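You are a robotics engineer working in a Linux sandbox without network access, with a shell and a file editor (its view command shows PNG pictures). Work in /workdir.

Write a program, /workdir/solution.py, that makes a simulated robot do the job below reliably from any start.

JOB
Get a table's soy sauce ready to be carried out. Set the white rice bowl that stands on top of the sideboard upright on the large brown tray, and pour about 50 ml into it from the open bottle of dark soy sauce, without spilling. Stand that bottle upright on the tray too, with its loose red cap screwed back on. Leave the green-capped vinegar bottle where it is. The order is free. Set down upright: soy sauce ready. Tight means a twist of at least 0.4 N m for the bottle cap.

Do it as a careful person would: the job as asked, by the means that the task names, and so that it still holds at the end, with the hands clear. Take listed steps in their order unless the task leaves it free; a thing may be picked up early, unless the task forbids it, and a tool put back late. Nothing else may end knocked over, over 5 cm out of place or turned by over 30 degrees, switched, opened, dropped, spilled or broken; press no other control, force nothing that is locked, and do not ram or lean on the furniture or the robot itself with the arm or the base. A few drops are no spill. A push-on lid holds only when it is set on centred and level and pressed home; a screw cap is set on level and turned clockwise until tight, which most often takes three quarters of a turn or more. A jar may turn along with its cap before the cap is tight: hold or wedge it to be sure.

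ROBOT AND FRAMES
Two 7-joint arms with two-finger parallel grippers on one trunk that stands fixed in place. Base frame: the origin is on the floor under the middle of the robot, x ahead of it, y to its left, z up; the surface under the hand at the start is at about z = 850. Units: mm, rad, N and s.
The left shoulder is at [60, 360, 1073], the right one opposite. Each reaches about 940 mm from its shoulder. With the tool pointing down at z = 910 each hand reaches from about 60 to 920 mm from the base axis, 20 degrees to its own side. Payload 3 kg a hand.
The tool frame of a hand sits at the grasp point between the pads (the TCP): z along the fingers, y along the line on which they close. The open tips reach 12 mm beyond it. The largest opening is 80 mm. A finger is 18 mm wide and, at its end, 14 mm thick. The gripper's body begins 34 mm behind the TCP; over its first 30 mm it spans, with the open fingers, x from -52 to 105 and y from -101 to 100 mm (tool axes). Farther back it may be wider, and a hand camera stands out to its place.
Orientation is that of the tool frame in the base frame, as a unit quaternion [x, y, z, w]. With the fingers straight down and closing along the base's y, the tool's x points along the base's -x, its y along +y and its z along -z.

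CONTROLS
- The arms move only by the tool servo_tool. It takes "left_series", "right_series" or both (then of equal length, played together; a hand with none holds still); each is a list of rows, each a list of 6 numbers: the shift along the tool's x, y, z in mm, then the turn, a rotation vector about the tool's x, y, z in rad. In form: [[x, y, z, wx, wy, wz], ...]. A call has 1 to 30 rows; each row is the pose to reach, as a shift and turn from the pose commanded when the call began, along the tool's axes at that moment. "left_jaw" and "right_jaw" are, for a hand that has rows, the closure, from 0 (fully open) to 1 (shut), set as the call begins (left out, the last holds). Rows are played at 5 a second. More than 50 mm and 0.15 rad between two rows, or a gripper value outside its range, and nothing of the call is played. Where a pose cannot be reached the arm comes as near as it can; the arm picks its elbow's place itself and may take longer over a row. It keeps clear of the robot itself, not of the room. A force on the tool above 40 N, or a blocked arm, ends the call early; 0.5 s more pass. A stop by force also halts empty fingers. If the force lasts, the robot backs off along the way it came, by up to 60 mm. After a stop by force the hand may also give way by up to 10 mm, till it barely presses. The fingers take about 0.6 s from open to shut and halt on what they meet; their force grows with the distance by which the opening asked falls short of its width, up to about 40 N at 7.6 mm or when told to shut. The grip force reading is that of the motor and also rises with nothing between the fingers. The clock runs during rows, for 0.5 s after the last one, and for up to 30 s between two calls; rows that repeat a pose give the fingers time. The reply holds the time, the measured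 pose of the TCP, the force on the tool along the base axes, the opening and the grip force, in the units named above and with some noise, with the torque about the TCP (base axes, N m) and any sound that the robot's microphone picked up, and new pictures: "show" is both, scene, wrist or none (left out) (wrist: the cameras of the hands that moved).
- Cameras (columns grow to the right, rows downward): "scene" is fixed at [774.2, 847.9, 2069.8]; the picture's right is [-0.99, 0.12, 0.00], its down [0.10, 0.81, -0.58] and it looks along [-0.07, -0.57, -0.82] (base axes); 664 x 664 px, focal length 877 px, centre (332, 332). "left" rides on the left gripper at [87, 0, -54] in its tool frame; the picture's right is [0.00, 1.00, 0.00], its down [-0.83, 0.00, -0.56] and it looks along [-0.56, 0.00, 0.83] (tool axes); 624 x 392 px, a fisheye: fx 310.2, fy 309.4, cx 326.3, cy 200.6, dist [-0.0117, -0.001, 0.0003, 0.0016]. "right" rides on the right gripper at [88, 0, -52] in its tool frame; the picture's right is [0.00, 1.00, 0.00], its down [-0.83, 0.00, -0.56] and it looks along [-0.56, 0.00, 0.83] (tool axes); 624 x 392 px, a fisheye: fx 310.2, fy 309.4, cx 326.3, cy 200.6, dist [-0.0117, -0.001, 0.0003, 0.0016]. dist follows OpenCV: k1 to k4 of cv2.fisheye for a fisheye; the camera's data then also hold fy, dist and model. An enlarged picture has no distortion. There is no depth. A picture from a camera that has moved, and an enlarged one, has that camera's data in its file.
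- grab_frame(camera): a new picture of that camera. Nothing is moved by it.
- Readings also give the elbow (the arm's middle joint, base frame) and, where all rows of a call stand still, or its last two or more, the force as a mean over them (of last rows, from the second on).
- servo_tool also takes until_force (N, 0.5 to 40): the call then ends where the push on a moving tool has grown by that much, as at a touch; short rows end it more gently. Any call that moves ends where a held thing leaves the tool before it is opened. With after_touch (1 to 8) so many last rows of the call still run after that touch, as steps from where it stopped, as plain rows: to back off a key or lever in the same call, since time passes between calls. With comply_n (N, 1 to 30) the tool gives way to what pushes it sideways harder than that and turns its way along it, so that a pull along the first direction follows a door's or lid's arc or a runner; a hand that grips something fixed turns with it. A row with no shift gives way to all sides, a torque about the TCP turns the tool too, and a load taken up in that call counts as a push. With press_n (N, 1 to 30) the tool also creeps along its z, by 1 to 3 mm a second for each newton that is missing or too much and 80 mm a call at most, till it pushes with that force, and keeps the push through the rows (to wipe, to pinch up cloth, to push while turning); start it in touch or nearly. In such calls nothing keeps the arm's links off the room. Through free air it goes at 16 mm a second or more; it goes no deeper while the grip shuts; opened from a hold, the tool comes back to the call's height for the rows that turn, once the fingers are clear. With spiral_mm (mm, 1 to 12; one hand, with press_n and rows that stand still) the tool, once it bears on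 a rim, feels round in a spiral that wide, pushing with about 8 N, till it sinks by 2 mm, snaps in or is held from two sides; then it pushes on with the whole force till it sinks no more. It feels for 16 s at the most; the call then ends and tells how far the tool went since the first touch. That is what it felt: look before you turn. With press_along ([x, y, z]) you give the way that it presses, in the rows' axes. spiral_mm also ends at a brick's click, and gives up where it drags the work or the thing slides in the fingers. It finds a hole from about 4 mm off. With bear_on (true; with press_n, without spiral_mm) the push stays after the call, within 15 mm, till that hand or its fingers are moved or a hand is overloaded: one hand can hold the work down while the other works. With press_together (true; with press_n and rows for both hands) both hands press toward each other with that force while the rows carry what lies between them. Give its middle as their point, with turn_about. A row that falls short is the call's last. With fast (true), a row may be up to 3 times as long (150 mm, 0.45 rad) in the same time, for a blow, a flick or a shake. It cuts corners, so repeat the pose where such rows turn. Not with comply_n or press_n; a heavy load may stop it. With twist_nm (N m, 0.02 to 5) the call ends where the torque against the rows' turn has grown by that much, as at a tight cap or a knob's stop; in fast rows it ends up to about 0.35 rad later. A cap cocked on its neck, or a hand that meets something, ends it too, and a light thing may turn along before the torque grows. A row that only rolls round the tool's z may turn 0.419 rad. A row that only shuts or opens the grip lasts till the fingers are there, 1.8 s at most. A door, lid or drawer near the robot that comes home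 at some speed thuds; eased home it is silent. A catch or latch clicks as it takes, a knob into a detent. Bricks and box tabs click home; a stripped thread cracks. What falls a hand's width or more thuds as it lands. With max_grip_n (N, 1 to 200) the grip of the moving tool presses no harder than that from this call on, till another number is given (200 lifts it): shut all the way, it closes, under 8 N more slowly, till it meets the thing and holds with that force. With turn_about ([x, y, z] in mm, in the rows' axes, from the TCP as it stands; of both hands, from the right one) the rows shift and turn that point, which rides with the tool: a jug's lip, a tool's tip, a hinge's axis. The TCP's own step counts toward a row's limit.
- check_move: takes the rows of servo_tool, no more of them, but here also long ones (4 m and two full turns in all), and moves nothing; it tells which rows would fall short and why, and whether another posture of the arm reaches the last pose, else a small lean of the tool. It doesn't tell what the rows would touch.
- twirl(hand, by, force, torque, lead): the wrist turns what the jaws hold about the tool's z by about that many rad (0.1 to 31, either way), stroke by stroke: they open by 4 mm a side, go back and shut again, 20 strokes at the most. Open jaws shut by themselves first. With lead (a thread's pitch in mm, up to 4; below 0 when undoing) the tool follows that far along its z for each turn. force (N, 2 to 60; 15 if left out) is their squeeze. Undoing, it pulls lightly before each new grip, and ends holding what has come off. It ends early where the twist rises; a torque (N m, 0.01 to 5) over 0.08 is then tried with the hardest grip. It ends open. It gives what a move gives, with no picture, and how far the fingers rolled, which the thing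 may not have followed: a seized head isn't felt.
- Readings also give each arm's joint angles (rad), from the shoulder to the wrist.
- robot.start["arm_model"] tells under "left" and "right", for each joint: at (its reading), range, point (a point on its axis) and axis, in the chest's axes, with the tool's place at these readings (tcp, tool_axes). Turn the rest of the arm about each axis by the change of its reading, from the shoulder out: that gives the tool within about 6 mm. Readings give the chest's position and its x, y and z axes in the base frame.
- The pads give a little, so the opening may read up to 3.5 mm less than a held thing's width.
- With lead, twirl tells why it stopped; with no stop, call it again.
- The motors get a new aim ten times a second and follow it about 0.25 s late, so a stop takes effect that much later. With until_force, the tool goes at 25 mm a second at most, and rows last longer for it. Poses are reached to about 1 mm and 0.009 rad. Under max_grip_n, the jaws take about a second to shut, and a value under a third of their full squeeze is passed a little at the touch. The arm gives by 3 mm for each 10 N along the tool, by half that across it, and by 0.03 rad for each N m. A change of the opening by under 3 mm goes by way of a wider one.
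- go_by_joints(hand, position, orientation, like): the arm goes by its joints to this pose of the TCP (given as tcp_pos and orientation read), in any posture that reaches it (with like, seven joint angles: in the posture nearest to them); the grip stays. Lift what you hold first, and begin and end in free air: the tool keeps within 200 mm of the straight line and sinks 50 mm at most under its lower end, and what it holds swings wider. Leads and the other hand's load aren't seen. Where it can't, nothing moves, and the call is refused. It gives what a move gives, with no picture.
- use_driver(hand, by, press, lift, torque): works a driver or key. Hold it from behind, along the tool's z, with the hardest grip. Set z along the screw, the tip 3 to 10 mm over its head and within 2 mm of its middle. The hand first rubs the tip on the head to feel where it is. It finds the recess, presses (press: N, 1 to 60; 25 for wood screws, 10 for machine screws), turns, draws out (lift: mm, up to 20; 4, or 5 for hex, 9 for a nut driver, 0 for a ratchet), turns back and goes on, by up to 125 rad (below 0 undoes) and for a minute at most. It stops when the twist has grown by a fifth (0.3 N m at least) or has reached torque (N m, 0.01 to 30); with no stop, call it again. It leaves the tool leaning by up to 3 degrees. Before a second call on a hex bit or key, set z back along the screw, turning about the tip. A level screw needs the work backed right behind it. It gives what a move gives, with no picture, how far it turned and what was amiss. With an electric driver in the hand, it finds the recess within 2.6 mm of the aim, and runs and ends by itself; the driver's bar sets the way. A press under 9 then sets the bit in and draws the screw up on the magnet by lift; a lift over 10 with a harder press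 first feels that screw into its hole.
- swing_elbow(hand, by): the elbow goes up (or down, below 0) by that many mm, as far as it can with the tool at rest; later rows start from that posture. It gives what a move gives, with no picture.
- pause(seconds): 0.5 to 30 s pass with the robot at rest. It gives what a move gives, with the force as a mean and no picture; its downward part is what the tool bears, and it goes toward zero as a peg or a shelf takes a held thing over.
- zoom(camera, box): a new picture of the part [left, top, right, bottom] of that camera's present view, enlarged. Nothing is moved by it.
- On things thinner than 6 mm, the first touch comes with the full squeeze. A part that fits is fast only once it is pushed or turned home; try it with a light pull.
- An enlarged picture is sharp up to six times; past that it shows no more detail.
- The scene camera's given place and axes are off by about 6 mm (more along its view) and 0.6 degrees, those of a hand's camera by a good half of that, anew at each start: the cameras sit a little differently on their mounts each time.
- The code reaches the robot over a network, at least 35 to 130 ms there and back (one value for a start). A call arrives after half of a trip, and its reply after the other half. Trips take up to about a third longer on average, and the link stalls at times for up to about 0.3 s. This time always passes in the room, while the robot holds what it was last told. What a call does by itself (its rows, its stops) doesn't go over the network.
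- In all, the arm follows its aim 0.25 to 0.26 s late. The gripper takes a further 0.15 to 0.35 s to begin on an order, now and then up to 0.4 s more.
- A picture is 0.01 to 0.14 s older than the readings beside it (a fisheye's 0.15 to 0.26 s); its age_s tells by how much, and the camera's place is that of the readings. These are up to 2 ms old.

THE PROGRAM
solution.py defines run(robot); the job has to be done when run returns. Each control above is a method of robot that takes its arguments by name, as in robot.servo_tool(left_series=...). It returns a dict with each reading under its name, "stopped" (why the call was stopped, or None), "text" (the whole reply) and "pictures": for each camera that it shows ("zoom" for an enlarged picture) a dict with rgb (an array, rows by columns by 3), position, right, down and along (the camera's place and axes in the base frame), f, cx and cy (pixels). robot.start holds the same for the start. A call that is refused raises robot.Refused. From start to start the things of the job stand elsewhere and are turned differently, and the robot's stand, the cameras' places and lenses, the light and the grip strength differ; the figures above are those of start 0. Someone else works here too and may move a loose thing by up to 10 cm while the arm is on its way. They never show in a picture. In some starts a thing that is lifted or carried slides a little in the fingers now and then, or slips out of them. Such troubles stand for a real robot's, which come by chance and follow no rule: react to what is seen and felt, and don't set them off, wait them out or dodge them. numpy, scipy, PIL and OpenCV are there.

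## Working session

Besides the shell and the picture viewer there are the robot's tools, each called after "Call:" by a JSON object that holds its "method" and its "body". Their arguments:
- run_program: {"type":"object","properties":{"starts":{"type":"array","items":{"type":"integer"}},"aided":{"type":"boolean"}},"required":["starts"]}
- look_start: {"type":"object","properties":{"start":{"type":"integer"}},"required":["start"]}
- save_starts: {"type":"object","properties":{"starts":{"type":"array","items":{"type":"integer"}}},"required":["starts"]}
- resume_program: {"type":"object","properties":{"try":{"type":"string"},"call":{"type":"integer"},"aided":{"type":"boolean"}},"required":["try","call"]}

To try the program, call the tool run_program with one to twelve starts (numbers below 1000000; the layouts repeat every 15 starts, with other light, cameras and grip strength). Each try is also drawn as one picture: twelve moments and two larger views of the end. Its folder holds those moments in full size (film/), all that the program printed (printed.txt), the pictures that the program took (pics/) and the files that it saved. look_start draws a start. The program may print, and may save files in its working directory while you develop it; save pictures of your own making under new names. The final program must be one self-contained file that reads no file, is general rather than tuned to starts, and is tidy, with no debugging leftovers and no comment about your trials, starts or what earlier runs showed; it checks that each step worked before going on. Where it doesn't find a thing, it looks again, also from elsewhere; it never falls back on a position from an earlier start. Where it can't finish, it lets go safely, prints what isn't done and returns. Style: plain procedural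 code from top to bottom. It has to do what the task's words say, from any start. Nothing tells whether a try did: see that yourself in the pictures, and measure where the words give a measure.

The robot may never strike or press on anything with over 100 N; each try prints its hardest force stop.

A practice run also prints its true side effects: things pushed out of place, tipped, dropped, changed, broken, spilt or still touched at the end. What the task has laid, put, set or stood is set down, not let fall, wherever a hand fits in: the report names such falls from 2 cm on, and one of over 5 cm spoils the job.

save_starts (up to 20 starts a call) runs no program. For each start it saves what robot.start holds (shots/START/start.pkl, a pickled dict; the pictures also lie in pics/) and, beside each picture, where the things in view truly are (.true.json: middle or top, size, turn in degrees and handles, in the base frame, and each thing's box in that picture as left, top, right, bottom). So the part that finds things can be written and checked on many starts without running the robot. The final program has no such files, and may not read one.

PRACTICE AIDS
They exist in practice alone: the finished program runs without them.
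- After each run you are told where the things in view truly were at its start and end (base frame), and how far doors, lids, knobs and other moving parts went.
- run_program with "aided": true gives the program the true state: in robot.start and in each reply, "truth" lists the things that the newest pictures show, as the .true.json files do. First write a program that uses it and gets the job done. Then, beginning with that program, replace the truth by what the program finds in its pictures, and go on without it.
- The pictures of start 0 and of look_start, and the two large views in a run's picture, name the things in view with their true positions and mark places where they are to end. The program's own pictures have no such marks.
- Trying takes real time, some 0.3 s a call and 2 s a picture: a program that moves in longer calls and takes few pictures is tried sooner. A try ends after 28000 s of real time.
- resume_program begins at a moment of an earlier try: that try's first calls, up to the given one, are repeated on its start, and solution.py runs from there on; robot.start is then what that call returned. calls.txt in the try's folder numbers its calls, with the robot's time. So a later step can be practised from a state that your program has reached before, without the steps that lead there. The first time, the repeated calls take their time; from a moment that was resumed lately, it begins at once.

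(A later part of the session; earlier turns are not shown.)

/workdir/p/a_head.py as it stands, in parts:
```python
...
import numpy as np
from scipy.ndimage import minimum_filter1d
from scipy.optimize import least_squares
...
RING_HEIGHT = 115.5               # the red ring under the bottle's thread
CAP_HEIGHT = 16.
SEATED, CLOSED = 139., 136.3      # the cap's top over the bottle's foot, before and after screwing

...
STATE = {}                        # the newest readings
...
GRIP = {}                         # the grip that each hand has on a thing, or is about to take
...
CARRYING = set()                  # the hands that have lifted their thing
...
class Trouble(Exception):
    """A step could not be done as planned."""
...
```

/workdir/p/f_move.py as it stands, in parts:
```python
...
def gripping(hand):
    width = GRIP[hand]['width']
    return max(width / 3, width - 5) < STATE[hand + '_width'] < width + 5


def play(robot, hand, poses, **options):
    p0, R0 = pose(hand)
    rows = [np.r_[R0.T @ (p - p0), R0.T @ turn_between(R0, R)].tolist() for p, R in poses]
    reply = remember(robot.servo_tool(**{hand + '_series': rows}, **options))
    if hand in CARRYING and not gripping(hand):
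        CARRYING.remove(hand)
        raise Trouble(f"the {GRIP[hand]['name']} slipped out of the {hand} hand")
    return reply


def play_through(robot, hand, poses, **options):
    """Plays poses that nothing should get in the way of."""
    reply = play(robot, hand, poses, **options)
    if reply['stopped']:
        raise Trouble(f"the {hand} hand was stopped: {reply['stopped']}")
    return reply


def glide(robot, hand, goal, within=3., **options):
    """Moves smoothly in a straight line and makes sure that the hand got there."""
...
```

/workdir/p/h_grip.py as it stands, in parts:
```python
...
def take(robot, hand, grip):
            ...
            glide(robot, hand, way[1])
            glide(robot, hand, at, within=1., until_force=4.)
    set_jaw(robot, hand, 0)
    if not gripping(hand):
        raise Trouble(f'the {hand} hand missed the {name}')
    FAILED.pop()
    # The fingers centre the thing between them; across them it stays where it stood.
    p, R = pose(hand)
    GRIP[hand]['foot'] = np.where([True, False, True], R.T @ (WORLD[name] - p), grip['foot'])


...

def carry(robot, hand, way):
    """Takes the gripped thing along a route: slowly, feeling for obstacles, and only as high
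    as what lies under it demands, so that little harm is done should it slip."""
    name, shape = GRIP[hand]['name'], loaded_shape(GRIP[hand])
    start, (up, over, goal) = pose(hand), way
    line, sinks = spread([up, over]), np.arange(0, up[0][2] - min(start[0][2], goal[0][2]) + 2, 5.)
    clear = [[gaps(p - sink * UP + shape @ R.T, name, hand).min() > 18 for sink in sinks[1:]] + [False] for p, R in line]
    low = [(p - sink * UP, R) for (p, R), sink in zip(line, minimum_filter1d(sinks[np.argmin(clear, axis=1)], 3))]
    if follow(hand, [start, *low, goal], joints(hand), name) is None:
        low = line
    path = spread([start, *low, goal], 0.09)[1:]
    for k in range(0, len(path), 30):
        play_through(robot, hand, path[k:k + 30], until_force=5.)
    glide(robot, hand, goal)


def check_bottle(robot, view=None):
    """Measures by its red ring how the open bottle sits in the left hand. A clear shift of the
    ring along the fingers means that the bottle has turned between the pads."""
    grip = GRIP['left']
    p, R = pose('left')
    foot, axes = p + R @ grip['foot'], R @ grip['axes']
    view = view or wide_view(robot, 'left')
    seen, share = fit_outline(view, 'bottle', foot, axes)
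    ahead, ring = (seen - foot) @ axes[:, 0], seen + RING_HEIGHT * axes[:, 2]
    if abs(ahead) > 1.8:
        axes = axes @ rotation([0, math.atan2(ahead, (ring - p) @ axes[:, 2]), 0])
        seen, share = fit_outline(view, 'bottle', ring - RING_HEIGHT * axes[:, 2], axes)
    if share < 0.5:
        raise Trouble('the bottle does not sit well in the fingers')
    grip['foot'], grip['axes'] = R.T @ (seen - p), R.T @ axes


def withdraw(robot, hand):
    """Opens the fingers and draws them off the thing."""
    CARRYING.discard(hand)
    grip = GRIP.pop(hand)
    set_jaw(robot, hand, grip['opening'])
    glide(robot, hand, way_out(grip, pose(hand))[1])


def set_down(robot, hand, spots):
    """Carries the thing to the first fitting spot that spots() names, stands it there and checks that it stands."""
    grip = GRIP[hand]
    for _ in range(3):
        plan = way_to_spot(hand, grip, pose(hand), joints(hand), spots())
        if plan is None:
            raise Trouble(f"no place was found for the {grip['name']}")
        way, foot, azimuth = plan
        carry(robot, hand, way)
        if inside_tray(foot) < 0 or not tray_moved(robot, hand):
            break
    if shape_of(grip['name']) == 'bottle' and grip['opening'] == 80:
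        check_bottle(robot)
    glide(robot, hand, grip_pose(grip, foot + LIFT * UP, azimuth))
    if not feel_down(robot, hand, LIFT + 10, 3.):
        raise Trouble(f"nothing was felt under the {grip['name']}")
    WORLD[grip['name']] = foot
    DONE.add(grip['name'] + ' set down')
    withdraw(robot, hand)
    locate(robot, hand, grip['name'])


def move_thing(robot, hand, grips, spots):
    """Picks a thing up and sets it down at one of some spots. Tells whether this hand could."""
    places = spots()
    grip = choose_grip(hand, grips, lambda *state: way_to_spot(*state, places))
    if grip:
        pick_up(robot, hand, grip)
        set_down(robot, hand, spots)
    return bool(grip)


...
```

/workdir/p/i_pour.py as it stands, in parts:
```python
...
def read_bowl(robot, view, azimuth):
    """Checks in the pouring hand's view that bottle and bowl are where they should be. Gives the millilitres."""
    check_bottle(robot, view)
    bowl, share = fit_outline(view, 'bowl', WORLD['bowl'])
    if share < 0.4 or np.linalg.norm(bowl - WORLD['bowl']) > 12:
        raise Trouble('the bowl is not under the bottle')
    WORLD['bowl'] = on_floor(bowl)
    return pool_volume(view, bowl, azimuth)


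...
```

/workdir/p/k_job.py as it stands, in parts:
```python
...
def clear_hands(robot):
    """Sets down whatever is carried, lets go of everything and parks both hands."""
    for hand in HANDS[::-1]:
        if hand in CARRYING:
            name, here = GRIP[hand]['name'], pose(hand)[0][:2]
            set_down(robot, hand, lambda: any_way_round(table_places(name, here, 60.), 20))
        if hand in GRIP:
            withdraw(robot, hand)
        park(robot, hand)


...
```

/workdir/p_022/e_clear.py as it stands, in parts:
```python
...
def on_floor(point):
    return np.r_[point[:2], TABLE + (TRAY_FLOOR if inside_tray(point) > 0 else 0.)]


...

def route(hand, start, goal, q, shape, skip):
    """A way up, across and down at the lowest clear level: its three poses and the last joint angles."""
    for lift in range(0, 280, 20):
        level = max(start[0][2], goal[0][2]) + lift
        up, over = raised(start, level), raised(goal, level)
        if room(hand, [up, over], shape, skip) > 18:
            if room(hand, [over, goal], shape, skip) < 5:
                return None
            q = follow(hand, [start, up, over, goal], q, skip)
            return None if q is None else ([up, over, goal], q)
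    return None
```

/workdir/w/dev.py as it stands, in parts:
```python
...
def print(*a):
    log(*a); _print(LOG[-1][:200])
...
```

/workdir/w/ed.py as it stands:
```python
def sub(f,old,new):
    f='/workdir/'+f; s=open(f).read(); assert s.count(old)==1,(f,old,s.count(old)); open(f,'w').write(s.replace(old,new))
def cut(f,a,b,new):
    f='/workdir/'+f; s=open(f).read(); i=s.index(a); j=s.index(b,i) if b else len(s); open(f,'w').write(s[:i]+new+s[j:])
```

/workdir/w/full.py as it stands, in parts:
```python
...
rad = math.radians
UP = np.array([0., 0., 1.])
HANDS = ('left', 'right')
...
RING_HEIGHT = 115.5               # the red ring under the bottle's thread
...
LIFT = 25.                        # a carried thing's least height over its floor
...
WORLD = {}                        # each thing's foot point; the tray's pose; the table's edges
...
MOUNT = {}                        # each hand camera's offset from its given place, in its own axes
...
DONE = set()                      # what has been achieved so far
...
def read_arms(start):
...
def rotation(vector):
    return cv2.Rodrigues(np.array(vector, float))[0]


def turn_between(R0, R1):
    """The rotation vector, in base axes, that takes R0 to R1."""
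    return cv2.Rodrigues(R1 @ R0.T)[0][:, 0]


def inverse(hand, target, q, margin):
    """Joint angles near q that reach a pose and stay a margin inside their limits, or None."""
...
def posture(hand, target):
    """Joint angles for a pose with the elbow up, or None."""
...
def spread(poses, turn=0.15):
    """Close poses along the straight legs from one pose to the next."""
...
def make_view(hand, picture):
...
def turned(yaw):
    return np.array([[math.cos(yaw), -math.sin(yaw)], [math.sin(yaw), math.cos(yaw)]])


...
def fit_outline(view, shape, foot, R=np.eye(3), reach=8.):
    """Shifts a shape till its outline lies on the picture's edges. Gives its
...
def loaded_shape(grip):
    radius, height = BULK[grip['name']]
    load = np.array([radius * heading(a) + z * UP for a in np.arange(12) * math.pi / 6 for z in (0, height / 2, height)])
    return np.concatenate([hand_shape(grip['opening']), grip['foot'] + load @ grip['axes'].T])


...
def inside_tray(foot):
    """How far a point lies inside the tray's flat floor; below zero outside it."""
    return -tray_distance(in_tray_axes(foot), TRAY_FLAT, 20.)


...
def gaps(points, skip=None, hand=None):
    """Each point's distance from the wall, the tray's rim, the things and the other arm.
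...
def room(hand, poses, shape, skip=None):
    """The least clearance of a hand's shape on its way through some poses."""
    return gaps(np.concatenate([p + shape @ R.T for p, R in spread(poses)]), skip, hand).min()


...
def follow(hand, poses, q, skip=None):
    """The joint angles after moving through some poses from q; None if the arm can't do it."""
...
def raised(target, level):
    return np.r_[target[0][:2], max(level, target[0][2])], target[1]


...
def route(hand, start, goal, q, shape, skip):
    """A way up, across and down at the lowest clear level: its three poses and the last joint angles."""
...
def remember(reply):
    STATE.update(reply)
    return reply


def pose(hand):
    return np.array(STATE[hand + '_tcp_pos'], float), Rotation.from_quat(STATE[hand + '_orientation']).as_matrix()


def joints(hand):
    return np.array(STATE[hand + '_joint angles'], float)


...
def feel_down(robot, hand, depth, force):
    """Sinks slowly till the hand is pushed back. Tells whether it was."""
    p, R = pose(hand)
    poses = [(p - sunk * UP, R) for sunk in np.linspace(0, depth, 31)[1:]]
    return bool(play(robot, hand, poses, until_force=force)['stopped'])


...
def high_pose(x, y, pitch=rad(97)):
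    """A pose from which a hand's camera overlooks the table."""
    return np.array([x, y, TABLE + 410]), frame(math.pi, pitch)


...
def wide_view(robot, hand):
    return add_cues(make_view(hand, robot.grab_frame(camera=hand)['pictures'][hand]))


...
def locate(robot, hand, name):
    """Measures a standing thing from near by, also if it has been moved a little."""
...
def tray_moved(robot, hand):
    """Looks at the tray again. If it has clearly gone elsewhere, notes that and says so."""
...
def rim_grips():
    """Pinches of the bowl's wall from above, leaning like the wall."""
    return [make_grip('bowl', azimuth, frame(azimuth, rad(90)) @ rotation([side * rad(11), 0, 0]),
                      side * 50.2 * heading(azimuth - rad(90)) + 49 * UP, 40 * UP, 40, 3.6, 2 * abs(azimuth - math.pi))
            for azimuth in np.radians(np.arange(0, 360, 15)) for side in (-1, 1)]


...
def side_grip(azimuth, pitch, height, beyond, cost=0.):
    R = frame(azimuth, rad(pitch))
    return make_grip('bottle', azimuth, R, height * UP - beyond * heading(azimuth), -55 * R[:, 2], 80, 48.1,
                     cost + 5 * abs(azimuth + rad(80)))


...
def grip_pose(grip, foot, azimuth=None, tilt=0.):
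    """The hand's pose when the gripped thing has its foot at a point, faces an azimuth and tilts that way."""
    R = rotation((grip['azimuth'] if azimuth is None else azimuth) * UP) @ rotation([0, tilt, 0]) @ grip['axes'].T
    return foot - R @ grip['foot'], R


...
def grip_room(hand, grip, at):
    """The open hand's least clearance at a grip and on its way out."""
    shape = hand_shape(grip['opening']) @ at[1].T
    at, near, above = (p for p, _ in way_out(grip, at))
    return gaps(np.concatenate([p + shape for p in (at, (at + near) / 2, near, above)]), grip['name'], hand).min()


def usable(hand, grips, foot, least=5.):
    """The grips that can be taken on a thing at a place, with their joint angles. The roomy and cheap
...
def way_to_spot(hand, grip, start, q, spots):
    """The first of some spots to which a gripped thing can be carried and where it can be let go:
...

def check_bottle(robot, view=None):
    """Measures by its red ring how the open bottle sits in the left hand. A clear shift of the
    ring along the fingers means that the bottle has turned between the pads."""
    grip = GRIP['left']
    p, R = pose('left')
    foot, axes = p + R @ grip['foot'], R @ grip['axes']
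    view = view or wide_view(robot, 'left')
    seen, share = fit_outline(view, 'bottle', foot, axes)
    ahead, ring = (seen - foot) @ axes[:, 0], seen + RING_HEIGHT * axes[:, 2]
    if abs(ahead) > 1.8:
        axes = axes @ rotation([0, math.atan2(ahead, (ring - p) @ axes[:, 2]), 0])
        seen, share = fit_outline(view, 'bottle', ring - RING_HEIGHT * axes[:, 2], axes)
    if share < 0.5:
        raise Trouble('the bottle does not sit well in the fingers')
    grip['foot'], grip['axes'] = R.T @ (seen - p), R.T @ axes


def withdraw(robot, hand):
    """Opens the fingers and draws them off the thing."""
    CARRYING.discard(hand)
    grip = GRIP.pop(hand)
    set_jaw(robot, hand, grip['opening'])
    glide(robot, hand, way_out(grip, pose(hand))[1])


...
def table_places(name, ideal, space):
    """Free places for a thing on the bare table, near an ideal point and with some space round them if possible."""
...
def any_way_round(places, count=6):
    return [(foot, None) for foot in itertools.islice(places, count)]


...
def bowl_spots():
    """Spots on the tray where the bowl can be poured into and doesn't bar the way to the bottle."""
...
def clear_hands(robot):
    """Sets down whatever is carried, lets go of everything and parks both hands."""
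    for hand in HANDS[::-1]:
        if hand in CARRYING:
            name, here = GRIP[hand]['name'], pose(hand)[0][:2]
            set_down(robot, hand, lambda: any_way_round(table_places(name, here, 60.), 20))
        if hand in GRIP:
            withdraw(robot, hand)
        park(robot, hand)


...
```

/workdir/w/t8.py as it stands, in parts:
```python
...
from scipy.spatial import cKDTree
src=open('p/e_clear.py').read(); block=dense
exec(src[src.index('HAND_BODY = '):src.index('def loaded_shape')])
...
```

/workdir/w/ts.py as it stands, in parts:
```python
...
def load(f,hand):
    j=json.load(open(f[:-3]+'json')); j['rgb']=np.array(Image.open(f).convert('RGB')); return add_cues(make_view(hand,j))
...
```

```bash
cd /workdir && cut -c1-330 runs/026_start107/log.txt | sed -n 1,12p; grep -n -B7 -A6 "slipped" runs/026_start107/log.txt | cut -c1-220
```

```text
[14 t20] table [] edges (np.float64(494.0), np.float64(994.0)) tray [712. 376.] 78 err [ 0. -5.] tilt 0 | bowl [ 541. -155.] err [-4. -2.] tilt; bottle [549.  18.] err [-3. -2.] tilt; cap [ 774. -114.] err [-4. -4.] tilt; vinegar [ 851. -232.] err [-7. -2.] tilt; tin [876. -84.] err [-2. -4.] tilt; pot [ 763. -473.] 
[14 t20] == bring_bowl
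[14 t20] take left bowl az 180
[19 t32] locate left bowl [ 546.8 -154.8  849.3] share 1.00 err [ 1.8 -1.8] tilt 0
[21 t34] locate left bowl [ 546.3 -155.   849.7] share 0.84 err [ 1.3 -2. ] tilt 0
[23 t38] took left bowl w 3.6 F [-0.8, -1.0, 3.5]
[24 t38]     carry left bowl tcp [545.9, -204.3, 923.8] w 3.6 gf 38.9 F [-0.1, 0.5, -1.3] M [-0.09, 0.0, 0.0] rows 3 []
[24 t39] carry plan bowl [array([ 545.9, -204.3, 1070.6]), array([ 684. ,  349.3, 1070.6]), array([684. , 349.3, 930.6])]
[25 t39]     carry left bowl tcp [628.3, 129.1, 950.6] w 3.6 gf 38.8 F [-0.3, -0.5, -1.3] M [-0.09, -0.01, 0.02] rows 30 []
[26 t63]     carry left bowl tcp [685.1, 349.7, 930.8] w 2.7 gf 39.2 F [0.0, 0.3, -2.1] M [-0.06, 0.01, -0.03] rows 15 []
[27 t73] tray_moved False
[28 t73]   stopped: stopped in row 23 (left hand): the force on the tool changed by as much as was asked; the commanded pose now l
23-[53 t112] locate left bottle [551.3  17.8 849.5] share 1.00 err [-0.7 -2.2] tilt 0
24-[56 t118] took left bottle w 49.0 F [0.8, 0.4, -0.6]
25-[57 t118]     carry left bottle tcp [550.3, 20.4, 940.5] w 48.7 gf 38.0 F [0.1, -0.6, -2.4] M [-0.02, 0.01, 0.01] rows 3 []
26-[58 t120] seat left bottle share 0.97 shift [-0.5  1.4 -1.3] foot [548.9  19.6 873.9] est tilt 0.3 err [-1.1 -0.4] tilt 0 w 48.7
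27-[58 t120] carry plan bottle [array([ 550.3,   20.4, 1008.6]), array([ 685.5,  416.8, 1008.6]), array([685.5, 416.8, 988.6])]
28-[59 t120]   stopped: stopped in row 9 (left hand): the force on the tool changed by as much as was asked; the commanded pose now li
29-[59 t120]     carry left bottle tcp [591.0, 140.0, 959.3] w 35.2 gf 38.8 F [0.1, 0.3, 4.2] M [0.01, -0.08, 0.01] rows 27 ["stopped in row 9 (left hand): the force on the tool changed by as much as was asked; the comma
30:[59 t127] Trying again: the bottle slipped out of the left hand.
31-[76 t150] table [] edges (np.float64(494.0), np.float64(994.0)) tray [712. 376.] 78 err [ 0. -5.] tilt 0 | bowl [685. 397.] err [1. 0.] tilt 0; bottle [585. 126.] err [-2. -3.] tilt; cap [ 774. -111.] err [-4. -1.] ti
32-[76 t150] == pour_sauce
33-[76 t150] take left bottle az -42
34-[81 t164] locate left bottle [587.2 127.5 848. ] share 1.00 err [ 0.2 -1.5] tilt 0
35-[84 t167] locate left bottle [586.5 126.4 849.2] share 1.00 err [-0.5 -2.6] tilt 0
36-[86 t172] took left bottle w 49.1 F [-1.2, 0.0, -0.2]
--
133-[219 t454] locate left bottle [ 576.5 -202.9  849.2] share 0.93 err [1.5 0.1] tilt 0
134-[222 t456] locate left bottle [ 576.4 -203.   849.2] share 0.92 err [1.4 0. ] tilt 0
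135-[224 t460] took left bottle w 29.1 F [-0.2, 0.0, 0.1]
136-[225 t460]     carry left bottle tcp [575.9, -202.5, 1004.6] w 29.1 gf 39.1 F [-0.4, 0.0, -2.2] M [0.01, -0.01, -0.03] rows 3 []
137-[225 t461] carry plan bottle [array([ 575.9, -202.5, 1029. ]), array([ 684.3,  260.2, 1029. ]), array([ 684.3,  260.2, 1009. ])]
138-[226 t461]   stopped: stopped in row 5 (left hand): the held thing left the tool; the commanded pose is now the measured one
139-[226 t461]     carry left bottle tcp [590.2, -145.8, 1005.6] w 0.0 gf 30.2 F [-0.5, 0.1, -1.1] M [-0.02, -0.01, -0.02] rows 28 ['stopped in row 5 (left hand): the held thing left the tool; the commanded pose is now t
140:[226 t465] Trying again: the bottle slipped out of the left hand.
141-[242 t490] table [] edges (np.float64(496.0), np.float64(994.0)) tray [710. 376.] 78 err [-2. -5.] tilt 0 | bowl [681. 394.] err [-3. -3.] tilt; bottle [ 581. -171.] err [-5. -3.] tilt; vinegar [ 853. -232.] err [-5.
142-[242 t490] == bring_bottle
143-[242 t490] take left bottle az 220
144-[247 t499] locate left bottle [ 587.3 -167.7  849.3] share 0.93 err [1.3 0.3] tilt 0
145-[250 t501] locate left bottle [ 587.2 -167.3  849. ] share 0.92 err [1.2 0.7] tilt 0
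146-[252 t505] took left bottle w 28.9 F [0.1, -0.1, -0.1]
```

```bash
cd /workdir && cat > w/t2.py <<'E'
import pickle,sys,time
exec(open('w/full.py').read())
np.set_printoptions(precision=1,suppress=True,linewidth=200)
s=pickle.load(open('runs/025_start107/st.pkl','rb')); remember(s); read_arms(s)
rng=np.random.default_rng(0)
for it in range(25):
    P=lambda x,y:np.array([x+rng.uniform(-.5,.5),y+rng.uniform(-.5,.5),850.])
    yaw=rad(rng.integers(-1,2))
    WORLD.update(edges=(turned(yaw)[:,0],496,996),tray=(np.array([714.,372]),rad(78)),bowl=P(546.6,-154.5),bottle=P(551,18),cap=P(773,-111),vinegar=P(850,-232),tin=P(875,-84),pot=P(762,-470))
    p,R=pose('left')
    g=dict(min(rim_grips(),key=lambda g:np.linalg.norm(grip_pose(g,WORLD['bowl']+25*UP)[0]-p)+100*np.linalg.norm(turn_between(R,grip_pose(g,WORLD['bowl'])[1]))))
    g['foot']=g['foot']+[rng.normal(),0,rng.normal()]
    t=time.time(); spots=bowl_spots(); t=time.time()-t
    w=way_to_spot('left',g,pose('left'),joints('left'),spots)
    print(yaw,len(spots),w and (w[1],w[2]),round(t,2))
E
python3 w/t2.py; grep -c . runs/023_start107/log.txt; sed -n 1,19p runs/023_start107/log.txt | cut -c1-330
```

```text
0.017453292519943295 3 (array([686., 400., 854.]), np.float64(3.141592653589793)) 0.35
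0.0 3 (array([686., 400., 854.]), np.float64(3.141592653589793)) 0.35
0.017453292519943295 3 (array([686., 400., 854.]), np.float64(3.141592653589793)) 0.35
0.0 3 (array([686., 400., 854.]), np.float64(3.141592653589793)) 0.36
0.017453292519943295 3 (array([686., 400., 854.]), np.float64(3.141592653589793)) 0.35
-0.017453292519943295 3 (array([686., 400., 854.]), np.float64(3.141592653589793)) 0.35
0.017453292519943295 3 (array([686., 400., 854.]), np.float64(3.141592653589793)) 0.42
0.017453292519943295 3 (array([686., 400., 854.]), np.float64(3.141592653589793)) 0.35
0.017453292519943295 3 (array([686., 400., 854.]), np.float64(3.141592653589793)) 0.35
0.017453292519943295 3 (array([686., 400., 854.]), np.float64(3.141592653589793)) 0.35
-0.017453292519943295 3 (array([686., 400., 854.]), np.float64(3.141592653589793)) 0.34
0.017453292519943295 3 None 0.34
-0.017453292519943295 3 (array([686., 400., 854.]), np.float64(3.141592653589793)) 0.34
0.017453292519943295 3 (array([686., 400., 854.]), np.float64(3.141592653589793)) 0.34
0.0 3 (array([686., 400., 854.]), np.float64(3.141592653589793)) 0.34
-0.017453292519943295 3 (array([686., 400., 854.]), np.float64(3.141592653589793)) 0.33
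0.017453292519943295 3 (array([686., 400., 854.]), np.float64(3.141592653589793)) 0.34
0.0 3 (array([686., 400., 854.]), np.float64(3.141592653589793)) 0.33
0.017453292519943295 3 None 0.34
-0.017453292519943295 3 (array([686., 400., 854.]), np.float64(3.141592653589793)) 0.33
-0.017453292519943295 3 (array([686., 400., 854.]), np.float64(3.141592653589793)) 0.34
0.0 3 (array([686., 400., 854.]), np.float64(3.141592653589793)) 0.33
0.017453292519943295 3 (array([686., 400., 854.]), np.float64(3.141592653589793)) 0.33
0.017453292519943295 3 (array([686., 400., 854.]), np.float64(3.141592653589793)) 0.34
0.0 3 None 0.33
161
[14 t19] table [] edges (np.float64(494.0), np.float64(996.0)) tray [712. 376.] 78 err [ 0. -5.] tilt 0 | bowl [ 541. -155.] err [-4. -2.] tilt; bottle [549.  18.] err [-3. -2.] tilt; cap [ 774. -111.] err [-4. -1.] tilt; vinegar [ 851. -232.] err [-7. -2.] tilt; tin [876. -84.] err [-2. -4.] tilt; pot [ 760. -470.] 
[14 t19] == bring_bowl
[14 t19] take left bowl az 180
[19 t34] locate left bowl [ 546.6 -154.7  849.2] share 1.00 err [ 1.6 -1.7] tilt 0
[21 t36] locate left bowl [ 546.8 -154.4  850.3] share 0.81 err [ 1.8 -1.4] tilt 0
[23 t40] took left bowl w 3.5 F [0.4, 0.3, 4.3]
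[24 t40]     carry left bowl tcp [546.5, -204.0, 924.4] w 3.5 gf 39.0 F [0.2, -0.3, -0.8] M [-0.07, 0.03, -0.01] rows 3 []
[24 t41] Trying again: no place was found for the bowl.
[25 t41]     carry left bowl tcp [548.9, -235.6, 925.2] w 2.9 gf 39.0 F [0.1, -0.1, -1.1] M [-0.03, 0.04, 0.01] rows 11 []
[26 t48]   stopped: stopped in row 22 (left hand): the force on the tool changed by as much as was asked; the commanded pose now l
[26 t48]     carry left bowl tcp [549.0, -236.4, 902.6] w 2.9 gf 38.5 F [-0.2, -0.6, -0.6] M [-0.02, -0.01, -0.01] rows 30 ["stopped in row 22 (left hand): the force on the tool changed by as much as was asked; the commanded pose now lies on the row's line, as far along as the tool got"]
[26 t53] felt True foot [ 584.6 -200.3  851.5] F [-0.2, -0.6, -0.6]
[29 t56] locate left bowl [ 582.2 -204.3  849.6] share 0.88 err [ 1.2 -2.3] tilt 0
[44 t76] table [] edges (np.float64(498.0), np.float64(996.0)) tray [712. 372.] 78 err [ 0. -9.] tilt 0 | bowl [ 578. -203.] err [-3. -1.] tilt; bottle [550.  18.] err [-2. -2.] tilt; cap [ 775. -114.] err [-3. -4.] tilt; vinegar [ 852. -232.] err [-6. -2.] tilt; tin [877. -84.] err [-1. -4.] tilt; pot [ 761. -473.] 
[44 t76] == bring_bowl
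[44 t76] take left bowl az 165
[49 t86] locate left bowl [ 582.3 -203.4  850.3] share 1.00 err [ 1.3 -1.4] tilt 0
[51 t89] locate left bowl [ 582.3 -203.7  851.1] share 0.86 err [ 1.3 -1.7] tilt 0
[53 t92] took left bowl w 3.9 F [-1.4, 0.3, 1.6]
```

```bash
cd /workdir && cat >> w/t2.py <<'E'
    if w is None:
        start=pose('left'); foot=spots[0][0]; goal=grip_pose(g,foot+25*UP,g['azimuth']); shape=loaded_shape(g)
        for lift in range(0,280,20):
            level=max(start[0][2],goal[0][2])+lift; up,over=raised(start,level),raised(goal,level)
            pts=np.concatenate([p+shape@R.T for p,R in spread([up,over])]); G=gaps(pts,'bowl','left')
            print('   ',lift,G.min().round(1),pts[G.argmin()])
        break
E
python3 w/t2.py | tail -16
```

```text
-0.017453292519943295 3 (array([686., 400., 854.]), np.float64(3.141592653589793)) 0.34
0.017453292519943295 3 None 0.34
    0 -17.2 [552.1  26.2 878.9]
    20 -17.2 [552.1  26.2 898.9]
    40 -17.2 [552.1  26.2 918.9]
    60 -17.2 [552.1  26.2 938.9]
    80 -17.2 [552.1  26.2 958.9]
    100 -8.1 [547.2   7.1 978.9]
    120 11.9 [574.2  14.3 998.9]
    140 31.9 [ 574.2   14.3 1018.9]
    160 51.9 [ 574.2   14.3 1038.9]
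    180 71.9 [ 574.2   14.3 1058.9]
    200 91.9 [ 574.2   14.3 1078.9]
    220 111.9 [ 574.2   14.3 1098.9]
    240 123.8 [ 506.4 -333.2 1302.2]
    260 122.4 [ 506.4 -333.2 1322.2]
```

```bash
cd /workdir && python3 - <<'E'
s=open('w/t2.py').read()
s=s.replace("        break\n","""        level=max(start[0][2],goal[0][2])+140; up,over=raised(start,level),raised(goal,level); at=grip_pose(g,foot,g['azimuth'])
        print(posture('left',at),grip_room('left',g,at),room('left',[over,goal],shape,'bowl'),follow('left',[start,up,over,goal],joints('left'),'bowl'),route('left',start,goal,joints('left'),shape,'bowl'))
        qq=joints('left')
        for t in spread([start,up,over,goal])[1:]:
            qq=inverse('left',t,qq,0.08); print(t[0],qq)
            if qq is None: print(t[1], turn_between(start[1],goal[1])); break
        break
""")
open('w/t2.py','w').write(s)
E
python3 w/t2.py | tail -n +27 | head -60
```

```text
[ 0.1  0.4 -0.   1.9 -0.2  0.8  0.2] 65.44452610244424 44.52407646321861 None None
[ 546.1 -204.7  942.7] [ 0.9  0.9  0.   1.  -0.1  1.4  0.9]
[ 546.1 -204.7  960.7] [ 0.9  0.9  0.   1.  -0.1  1.4  0.9]
[ 546.1 -204.7  978.8] [ 0.9  0.9  0.   1.  -0.1  1.5  0.9]
[ 546.1 -204.7  996.8] [ 0.9  0.9  0.   0.9 -0.1  1.5  0.9]
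[ 546.1 -204.7 1014.9] [ 0.9  0.9  0.   0.9 -0.1  1.6  0.9]
[ 546.1 -204.7 1032.9] [ 0.9  0.9  0.   0.8 -0.1  1.6  0.9]
[ 546.1 -204.7 1051. ] [ 0.9  0.9  0.   0.7 -0.1  1.7  0.9]
[ 546.1 -204.7 1069. ] None
[[-1.   0.  -0. ]
 [-0.   1.   0.2]
 [ 0.   0.2 -1. ]] [ 0. -0. -0.]
```

```bash
cd /workdir && python3 - <<'E'
import sys; sys.path.insert(0,'w')
from ed import *
sub('p/a_head.py','minimum_filter1d','maximum_filter1d')
cut('p/e_clear.py','def route(',None,'''def route(hand, start, goal, q, shape, skip):
    """A way across that is only as high as what lies under it demands, so that a thing
    that slips doesn't fall far. Gives its poses and the last joint angles, or None."""
    line, lifts = spread([(np.r_[p[:2], min(start[0][2], goal[0][2])], R) for p, R in (start, goal)]), []
    for p, R in line:
        lifts.append(next((lift for lift in range(0, 320, 8) if gaps(p + lift * UP + shape @ R.T, skip, hand).min() > 18), None))
        if lifts[-1] is None:
            return None
    way = [(p + lift * UP, R) for (p, R), lift in zip(line, maximum_filter1d(lifts, 3))] + [goal]
    q = follow(hand, [start] + way, q, skip) if room(hand, way, shape, skip) > 5 else None
    return None if q is None else (way, q)
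''')
cut('p/h_grip.py','def carry(','def check_bottle','''def carry(robot, hand, way):
    """Takes the gripped thing slowly along a route, feeling for obstacles. With
    the bottle held by its side, it is enough that the load leaves the hand."""
    path = spread([pose(hand)] + way, 0.09)[1:]
    for k in range(0, len(path), 30):
        play_through(robot, hand, path[k:k + 30], until_force=1.5 if by_side(GRIP[hand]) else 5.)
    glide(robot, hand, way[-1])


''')
sub('p/f_move.py','''def play(robot''','''def by_side(grip):
    return grip['opening'] == 80


def check_hold(hand):
    """Makes sure that the carried thing hasn't slipped. A bottle that the fingers have caught
    by its shoulder is kept hold of, unless it has come to stand on the table or the tray."""
    grip, width = GRIP[hand], STATE[hand + '_width']
    if width > max(grip['width'] - 2.5, 1):
        return
    caught = by_side(grip) and width > 20
    if caught:
        p, R = pose(hand)
        axis = grip['axes'][:, 2]
        grip.update(width=width, foot=grip['foot'] - (grip['foot'] @ axis + np.interp(width, *CAUGHT)) * axis)
        foot = p + R @ grip['foot']
        caught = foot[2] > on_floor(foot)[2] + 10
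    if not caught:
        CARRYING.remove(hand)
    raise Trouble(f"the {grip['name']} slipped in the {hand} hand")


def play(robot''')
sub('p/f_move.py','''    if hand in CARRYING and not gripping(hand):
        CARRYING.remove(hand)
        raise Trouble(f"the {GRIP[hand]['name']} slipped out of the {hand} hand")
''','''    if hand in CARRYING:
        check_hold(hand)
''')
sub('p/a_head.py','''CAP_HEIGHT = 16.
''','''CAUGHT = (29, 35, 48), (128, 108, 89)   # openings on the bottle's shoulder, and the TCP's height over its foot then
CAP_HEIGHT = 16.
''')
sub('p/h_grip.py','''    GRIP[hand]['foot'] = np.where([True, False, True], R.T @ (WORLD[name] - p), grip['foot'])
''','''    GRIP[hand].update(width=STATE[hand + '_width'], foot=np.where([True, False, True], R.T @ (WORLD[name] - p), grip['foot']))
''')
E
ls runs/024_start105/pics | sed -n 1,80p | tr '\n' ' '; cat runs/024_start105/pics/$(ls runs/024_start105/pics | grep json | sed -n 20p)
```

```text
000_left.json 000_left.png 000_right.json 000_right.png 000_scene.json 000_scene.png 006_left.json 006_left.png 008_left.json 008_left.png 013_right.json 013_right.png 015_right.json 015_right.png 021_left.json 021_left.png 022_zoom.json 022_zoom.png 024_left.json 024_left.png 033_left.json 033_left.png 038_left.json 038_left.png 046_left.json 046_left.png 047_zoom.json 047_zoom.png 050_left.json 050_left.png 051_zoom.json 051_zoom.png 053_left.json 053_left.png 054_zoom.json 054_zoom.png 061_left.json 061_left.png 062_zoom.json 062_zoom.png 065_left.json 065_left.png 066_zoom.json 066_zoom.png 071_left.json 071_left.png 082_left.json 082_left.png 084_left.json 084_left.png 089_right.json 089_right.png 091_right.json 091_right.png 097_left.json 097_left.png 098_zoom.json 098_zoom.png 100_left.json 100_left.png 101_zoom.json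 101_zoom.png 106_left.json 106_left.png 109_left.json 109_left.png 110_left.json 110_left.png 112_left.json 112_left.png 113_left.json 113_left.png 114_left.json 114_left.png 115_left.json 115_left.png 116_left.json 116_left.png 118_left.json 118_left.png {"position": [750.2, 54.8, 1142.6], "right": [-0.9849, -0.1734, 0.0073], "down": [-0.1432, 0.7878, -0.5989], "along": [0.0982, -0.5909, -0.8008], "f": 1728.5, "cx": 349.7, "cy": -69.7, "age_s": 0.253}
```

```bash
cd /workdir && python3 - <<'E'
from PIL import Image
import json,glob
fs=['runs/024_start105/pics/071_left.png','runs/024_start105/pics/106_left.png']
for f in sorted(glob.glob('runs/024_start114/pics/*_left.json')):
    j=json.load(open(f)); 
    if abs(j['position'][0]-700)<40 and 0<j['position'][1]<60 and j['position'][2]<1060: print(f,j['position']); fs.append(f.replace('json','png'))
im=Image.new('RGB',(624*2,392*3))
for k,f in enumerate(fs[:6]): im.paste(Image.open(f),(624*(k%2),392*(k//2)))
im.save('w/slid.png'); print(fs)
E
```

```text
['runs/024_start105/pics/071_left.png', 'runs/024_start105/pics/106_left.png']
```

View /workdir/w/slid.png

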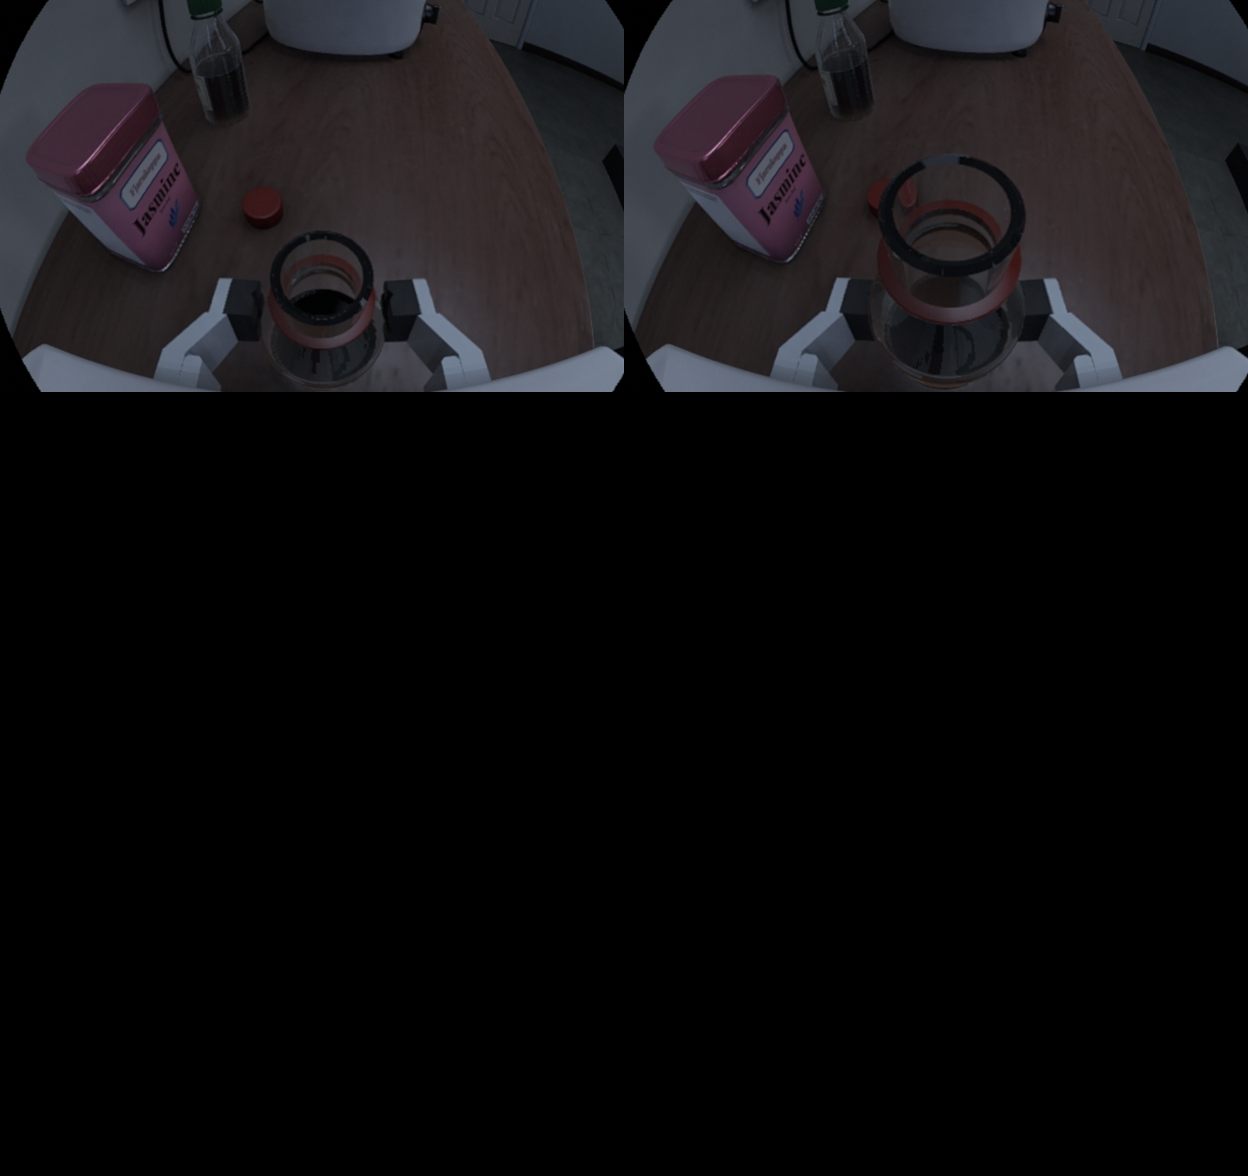

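```bash
cd /workdir && python3 - <<'E'
import sys; sys.path.insert(0,'w')
from ed import *
cut('p/h_grip.py','def check_bottle','def withdraw','''def check_bottle(robot, view=None):
    """Measures by its red ring how the open bottle sits in the left hand, and tells whether it sits well.
    A clear shift of the ring along the fingers means that the bottle has turned between the pads."""
    grip = GRIP['left']
    p, R = pose('left')
    foot, axes = p + R @ grip['foot'], R @ grip['axes']
    view = view or wide_view(robot, 'left')
    seen, share = max((fit_outline(view, 'bottle', foot - slide * axes[:, 2], axes) for slide in (0, 11, 22)),
                      key=lambda fit: fit[1] - np.linalg.norm(fit[0] - foot) / 200)
    ahead, ring = (seen - foot) @ axes[:, 0], seen + RING_HEIGHT * axes[:, 2]
    if abs(ahead) > 1.8:
        axes = axes @ rotation([0, math.atan2(ahead, (ring - p) @ axes[:, 2]), 0])
        seen, share = fit_outline(view, 'bottle', ring - RING_HEIGHT * axes[:, 2], axes)
    if share > 0.5:
        grip['foot'], grip['axes'] = R.T @ (seen - p), R.T @ axes
    return share > 0.5 and (p - seen) @ axes[:, 2] < 80


''')
E
w/build.sh; cat > w/t3.py <<'E'
import json,glob,sys
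from PIL import Image
exec(open('w/full.py').read())
np.set_printoptions(precision=1,suppress=True,linewidth=200)
MOUNT.update(left=np.zeros(3))
def load(f):
    j=json.load(open(f)); j['rgb']=np.array(Image.open(f.replace('json','png')).convert('RGB')); return j
Rc=np.array([[0,1,0],[-.83,0,-.56],[-.56,0,.83]]); Rc/=np.linalg.norm(Rc,axis=1)[:,None]
for run,mount in (('024_start105',[1.9,2.8,-7.7]),('024_start114',[-1,1.1,0.1])):
  for f in sorted(glob.glob(f'runs/{run}/pics/*_left.json')):
    j=load(f); A=np.array([j['right'],j['down'],j['along']]); R=A.T@Rc
    u,_,vt=np.linalg.svd(R); R=u@vt
    p=np.array(j['position'])-R@[87,0,-54]
    if not(935<p[2]<975 and -0.4<R[2,2]<-0.1): continue
    MOUNT['left']=np.array(mount); v=make_view('left',j)
    STATE.update(left_tcp_pos=p,left_orientation=Rotation.from_matrix(R).as_quat())
    az=math.atan2(R[1,2],R[0,2]); pitch=math.degrees(math.asin(-R[2,2]))
    GRIP['left']=g=side_grip(az,*((12,66,2) if pitch<15 else (19,69,3))); f0=g['foot'].copy()
    foot,axes=p+R@g['foot'],R@g['axes']
    print(f[-22:],p,round(pitch),[( (s-foot)@axes,round(float(sh),2)) for s,sh in (fit_outline(v,'bottle',foot-k*axes[:,2],axes) for k in (0,11,22))],end=' ')
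    print(check_bottle(None,v),(R@(g['foot']-f0)))
E
python3 w/t3.py
```

```text
1404 solution.py
105/pics/065_left.json [762.9  34.4 935.6] 19 [(array([  55.7,   -5.6, -181.4]), 0.35), (array([ 16.1,   0.1, -54. ]), 0.71), (array([ 15.9,   0.1, -53.3]), 0.73)] False [0. 0. 0.]
105/pics/071_left.json [770.9 -14.5 943.8] 20 [(array([ -3.4,  -0.7, -28.9]), 0.8), (array([ -3.8,  -0.7, -26.1]), 0.93), (array([ -3.8,  -0.7, -26.3]), 0.89)] False [  2.2 -17.1 -23.9]
105/pics/100_left.json [761.5  43.6 935.8] 19 [(array([ 1.6, -7.7,  2.5]), 0.11), (array([ 16.6,  -0. , -51.7]), 0.64), (array([ 16.3,  -0. , -50.5]), 0.64)] True [  8.   43.5 -16.1]
105/pics/106_left.json [769.3  -7.3 942.7] 19 [(array([-2.9, -1.7, -0.1]), 0.96), (array([-2.9, -1.7, -0.2]), 0.96), (array([-2.9, -1.7, -0.1]), 0.96)] True [-0.9 -4.6  0.3]
105/pics/142_left.json [ 604.4 -198.6  944.1] 22 [(array([-3.8, -0.7, -0.5]), 0.93), (array([-3.8, -0.7, -0.4]), 0.93), (array([-3.8, -0.7, -0.4]), 0.93)] True [ 0.4 -5.8 -0. ]
105/pics/146_left.json [ 595.4 -148.1  938.2] 22 [(array([ 2.7, -6.6, -5.5]), 0.21), (array([ 3.3, -7.1, -7.4]), 0.25), (array([ 31.7,   3.3, -91.7]), 0.38)] False [0. 0. 0.]
114/pics/114_left.json [660.1  12.4 935.1] 20 [(array([ 20.9,   1.5, -56.4]), 0.64), (array([ 20.7,   1.5, -55.6]), 0.64), (array([ 20.8,   1.5, -56.1]), 0.64)] False [0. 0. 0.]
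114/pics/120_left.json [691.8 -29.9 944.6] 19 [(array([ -4.2,   1.3, -21.8]), 0.18), (array([ -3.8,  -2. , -24.7]), 0.82), (array([ -3.8,  -2. , -24.8]), 0.82)] False [  6.9 -14.7 -22.5]
114/pics/122_left.json [685.7 -28.4 944.5] 19 [(array([ -4. ,  -1.4, -26. ]), 0.82), (array([ -0.7,  -5.5, -56.8]), 0.39), (array([ -4. ,  -1.4, -26.1]), 0.81)] False [  8.5 -16.1 -23.2]
114/pics/124_left.json [685.2 -28.8 944.7] 19 [(array([ -4.1,  -1.4, -26. ]), 0.84), (array([ -4.1,  -1.5, -25.4]), 0.86), (array([ -4.1,  -1.4, -26. ]), 0.88)] False [  8.6 -16.4 -22.8]
114/pics/158_left.json [649.1  19.6 936.6] 19 [(array([ 19. ,   0.4, -53.4]), 0.62), (array([ 18.8,   0.4, -53. ]), 0.61), (array([ 18.9,   0.4, -53.1]), 0.62)] False [0. 0. 0.]
114/pics/163_left.json [683.2 -18.9 942.4] 19 [(array([-2.3,  0.8,  1.9]), 0.9), (array([-2.3,  0.8,  1.8]), 0.9), (array([-2.3,  0.8,  1.8]), 0.9)] True [ 2.7 -2.   2.1]
114/pics/192_left.json [ 553.2 -160.5  942.5] 19 [(array([1.5, 0.4, 1.3]), 0.96), (array([1.5, 0.4, 1.2]), 0.96), (array([1.5, 0.4, 1.2]), 0.96)] True [ 1.  -1.2  1.2]
```

```bash
cd /workdir && python3 - <<'E'
import sys; sys.path.insert(0,'w')
from ed import *
sub('p/h_grip.py',"math.atan2(ahead, (ring - p) @ axes[:, 2])","math.atan2(ahead, RING_HEIGHT - 67)")
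cut('p/h_grip.py','def set_down','def move_thing','''def set_down(robot, hand, spots):
    """Carries the thing to the first fitting spot that spots() names, stands it there and checks that it stands."""
    grip = GRIP[hand]
    name, open_bottle = grip['name'], by_side(grip) and 'cap on' not in DONE
    if open_bottle:
        check_bottle(robot)
    for _ in range(3):
        plan = way_to_spot(hand, grip, pose(hand), joints(hand), spots())
        if plan is None:
            raise Trouble(f'no place was found for the {name}')
        way, foot, azimuth = plan
        carry(robot, hand, way)
        if inside_tray(foot) < 0 or not tray_moved(robot, hand):
            break
    if open_bottle:
        check_bottle(robot)
    glide(robot, hand, grip_pose(grip, foot + LIFT * UP, azimuth))
    if not feel_down(robot, hand, LIFT + 20, 3.):
        raise Trouble(f'nothing was felt under the {name}')
    WORLD[name] = foot
    DONE.add(name + ' set down')
    withdraw(robot, hand)
    locate(robot, hand, name)


''')
sub('p/i_pour.py','''    check_bottle(robot, view)
''','''    if not check_bottle(robot, view):
        raise Trouble('the bottle has shifted in the fingers')
''')
sub('p/k_job.py','''    check_bottle(robot)
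''','''    if not check_bottle(robot):
        raise Trouble('the bottle does not sit well in the fingers')
''')
sub('p/k_job.py','''            name, here = GRIP[hand]['name'], pose(hand)[0][:2]
''','''            p, R = pose(hand)
            name, here = GRIP[hand]['name'], (p + R @ GRIP[hand]['foot'])[:2]
''')
E
w/build.sh; (OMP_NUM_THREADS=1 timeout 560 python3 w/m6.py $(seq 0 2 58) > w/m_a.txt &  OMP_NUM_THREADS=1 timeout 560 python3 w/m6.py $(seq 1 2 59) > w/m_b.txt; wait); bash w/rep.sh; cat w/m_a.txt w/m_b.txt | grep -o "t[0-9]* cpu[0-9]*" | tr '\n' ' '
```

```text
1410 solution.py
60
46(L1) ['the bowl has to be gripped another way.']
17(L2) ['the cap has to be gripped another way.']
18(L3) ['the cap has to be gripped another way.']
t343 cpu13 t322 cpu10 t321 cpu6 t323 cpu6 t321 cpu7 t322 cpu6 t348 cpu10 t318 cpu7 t343 cpu17 t356 cpu26 t318 cpu11 t323 cpu10 t344 cpu15 t348 cpu11 t323 cpu10 t344 cpu14 t344 cpu10 t321 cpu8 t320 cpu7 t320 cpu7 t325 cpu7 t348 cpu8 t320 cpu6 t353 cpu14 t350 cpu24 t319 cpu9 t323 cpu8 t370 cpu17 t343 cpu10 t324 cpu8 t320 cpu11 t372 cpu16 t318 cpu6 t319 cpu8 t342 cpu12 t349 cpu8 t329 cpu10 t348 cpu15 t355 cpu10 t321 cpu9 t319 cpu8 t319 cpu9 t324 cpu9 t325 cpu10 t317 cpu9 t320 cpu15 t343 cpu26 t318 cpu8 t323 cpu8 t345 cpu12 t349 cpu8 t352 cpu37 t343 cpu13 t344 cpu10 t322 cpu8 t323 cpu9 t319 cpu8 t325 cpu7 t322 cpu6 t317 cpu6 
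```

```bash
cd /workdir && cat > w/t4.py <<'E'
import pickle,sys,time
exec(open('w/full.py').read())
np.set_printoptions(precision=1,suppress=True,linewidth=200)
import os
s=pickle.load(open('shots/54/start.pkl','rb')); remember(s); read_arms(s)
for h in HANDS:
    q=posture(h,high_pose(350.,430. if h=='left' else -430.)); STATE[h+'_joint angles']=q
rng=np.random.default_rng(0)
for it in range(12):
    P=lambda x,y,e=3:np.array([x+rng.uniform(-e,e),y+rng.uniform(-e,e),850.])
    WORLD.update(edges=(np.array([1.,0]),496,996),tray=(np.array([766.,248]),rad(4)),bowl=P(773.8,-174.8,2),bottle=P(689,-30),cap=P(791,-57),vinegar=P(871,-178),tin=P(875,-30),pot=P(768,-419))
    out=[]
    for h in HANDS:
        U=list(usable(h,rim_grips(),WORLD['bowl']))
        places=bowl_spots() if h=='left' else any_way_round(table_places('bowl', [560., -100.], 60.))
        out.append([(round(math.degrees(g['azimuth'])),round(grip_room(h,g,grip_pose(g,WORLD['bowl']))),int(way_to_spot(h,g,grip_pose(g,WORLD['bowl']+LIFT*UP),q,places) is not None)) for g,q in U[:12]])
    print(out)
E
python3 w/t4.py
```

```text
[[], [(105, 27, 1), (180, 19, 1), (75, 21, 1), (255, 19, 1), (240, 16, 1), (120, 16, 1), (0, 19, 1), (60, 16, 1), (90, 14, 1)]]
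[[], [(105, 24, 1), (240, 19, 1), (180, 15, 1), (75, 19, 1), (60, 19, 1), (90, 15, 1), (255, 14, 1), (0, 15, 1), (120, 11, 1)]]
[[], [(105, 27, 1), (240, 23, 1), (60, 23, 1), (180, 17, 1), (90, 18, 1), (75, 19, 1), (255, 17, 1), (120, 14, 1), (0, 17, 1)]]
[[], [(105, 27, 1), (180, 18, 1), (240, 18, 1), (60, 18, 1), (255, 17, 1), (0, 18, 1), (120, 14, 1), (75, 15, 1), (90, 13, 1)]]
[[], [(105, 27, 1), (255, 20, 1), (180, 17, 1), (240, 18, 1), (120, 17, 1), (60, 18, 1), (0, 17, 1), (75, 14, 1), (90, 12, 1)]]
[[], [(105, 25, 1), (180, 19, 1), (75, 21, 1), (240, 19, 1), (60, 19, 1), (90, 17, 1), (255, 13, 1), (0, 16, 1), (120, 10, 1)]]
[[], [(105, 29, 1), (180, 20, 1), (240, 17, 1), (255, 17, 1), (75, 17, 1), (60, 17, 1), (120, 13, 1), (90, 13, 1), (0, 15, 1)]]
[[], [(105, 29, 1), (240, 21, 1), (180, 17, 1), (60, 21, 1), (75, 18, 1), (90, 17, 1), (255, 16, 1), (0, 17, 1), (120, 12, 1)]]
[[], [(105, 30, 1), (240, 21, 1), (180, 17, 1), (60, 21, 1), (255, 16, 1), (75, 16, 1), (90, 15, 1), (120, 13, 1), (0, 16, 1)]]
[[], [(105, 28, 1), (255, 21, 1), (180, 18, 1), (120, 18, 1), (240, 17, 1), (60, 17, 1), (75, 15, 1), (0, 14, 1), (90, 11, 1)]]
[[], [(105, 29, 1), (240, 21, 1), (180, 17, 1), (60, 21, 1), (255, 16, 1), (75, 16, 1), (90, 16, 1), (120, 13, 1), (0, 16, 1)]]
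[[], [(105, 28, 1), (180, 18, 1), (75, 20, 1), (255, 19, 1), (240, 17, 1), (120, 16, 1), (60, 17, 1), (90, 15, 1), (0, 18, 1)]]
```

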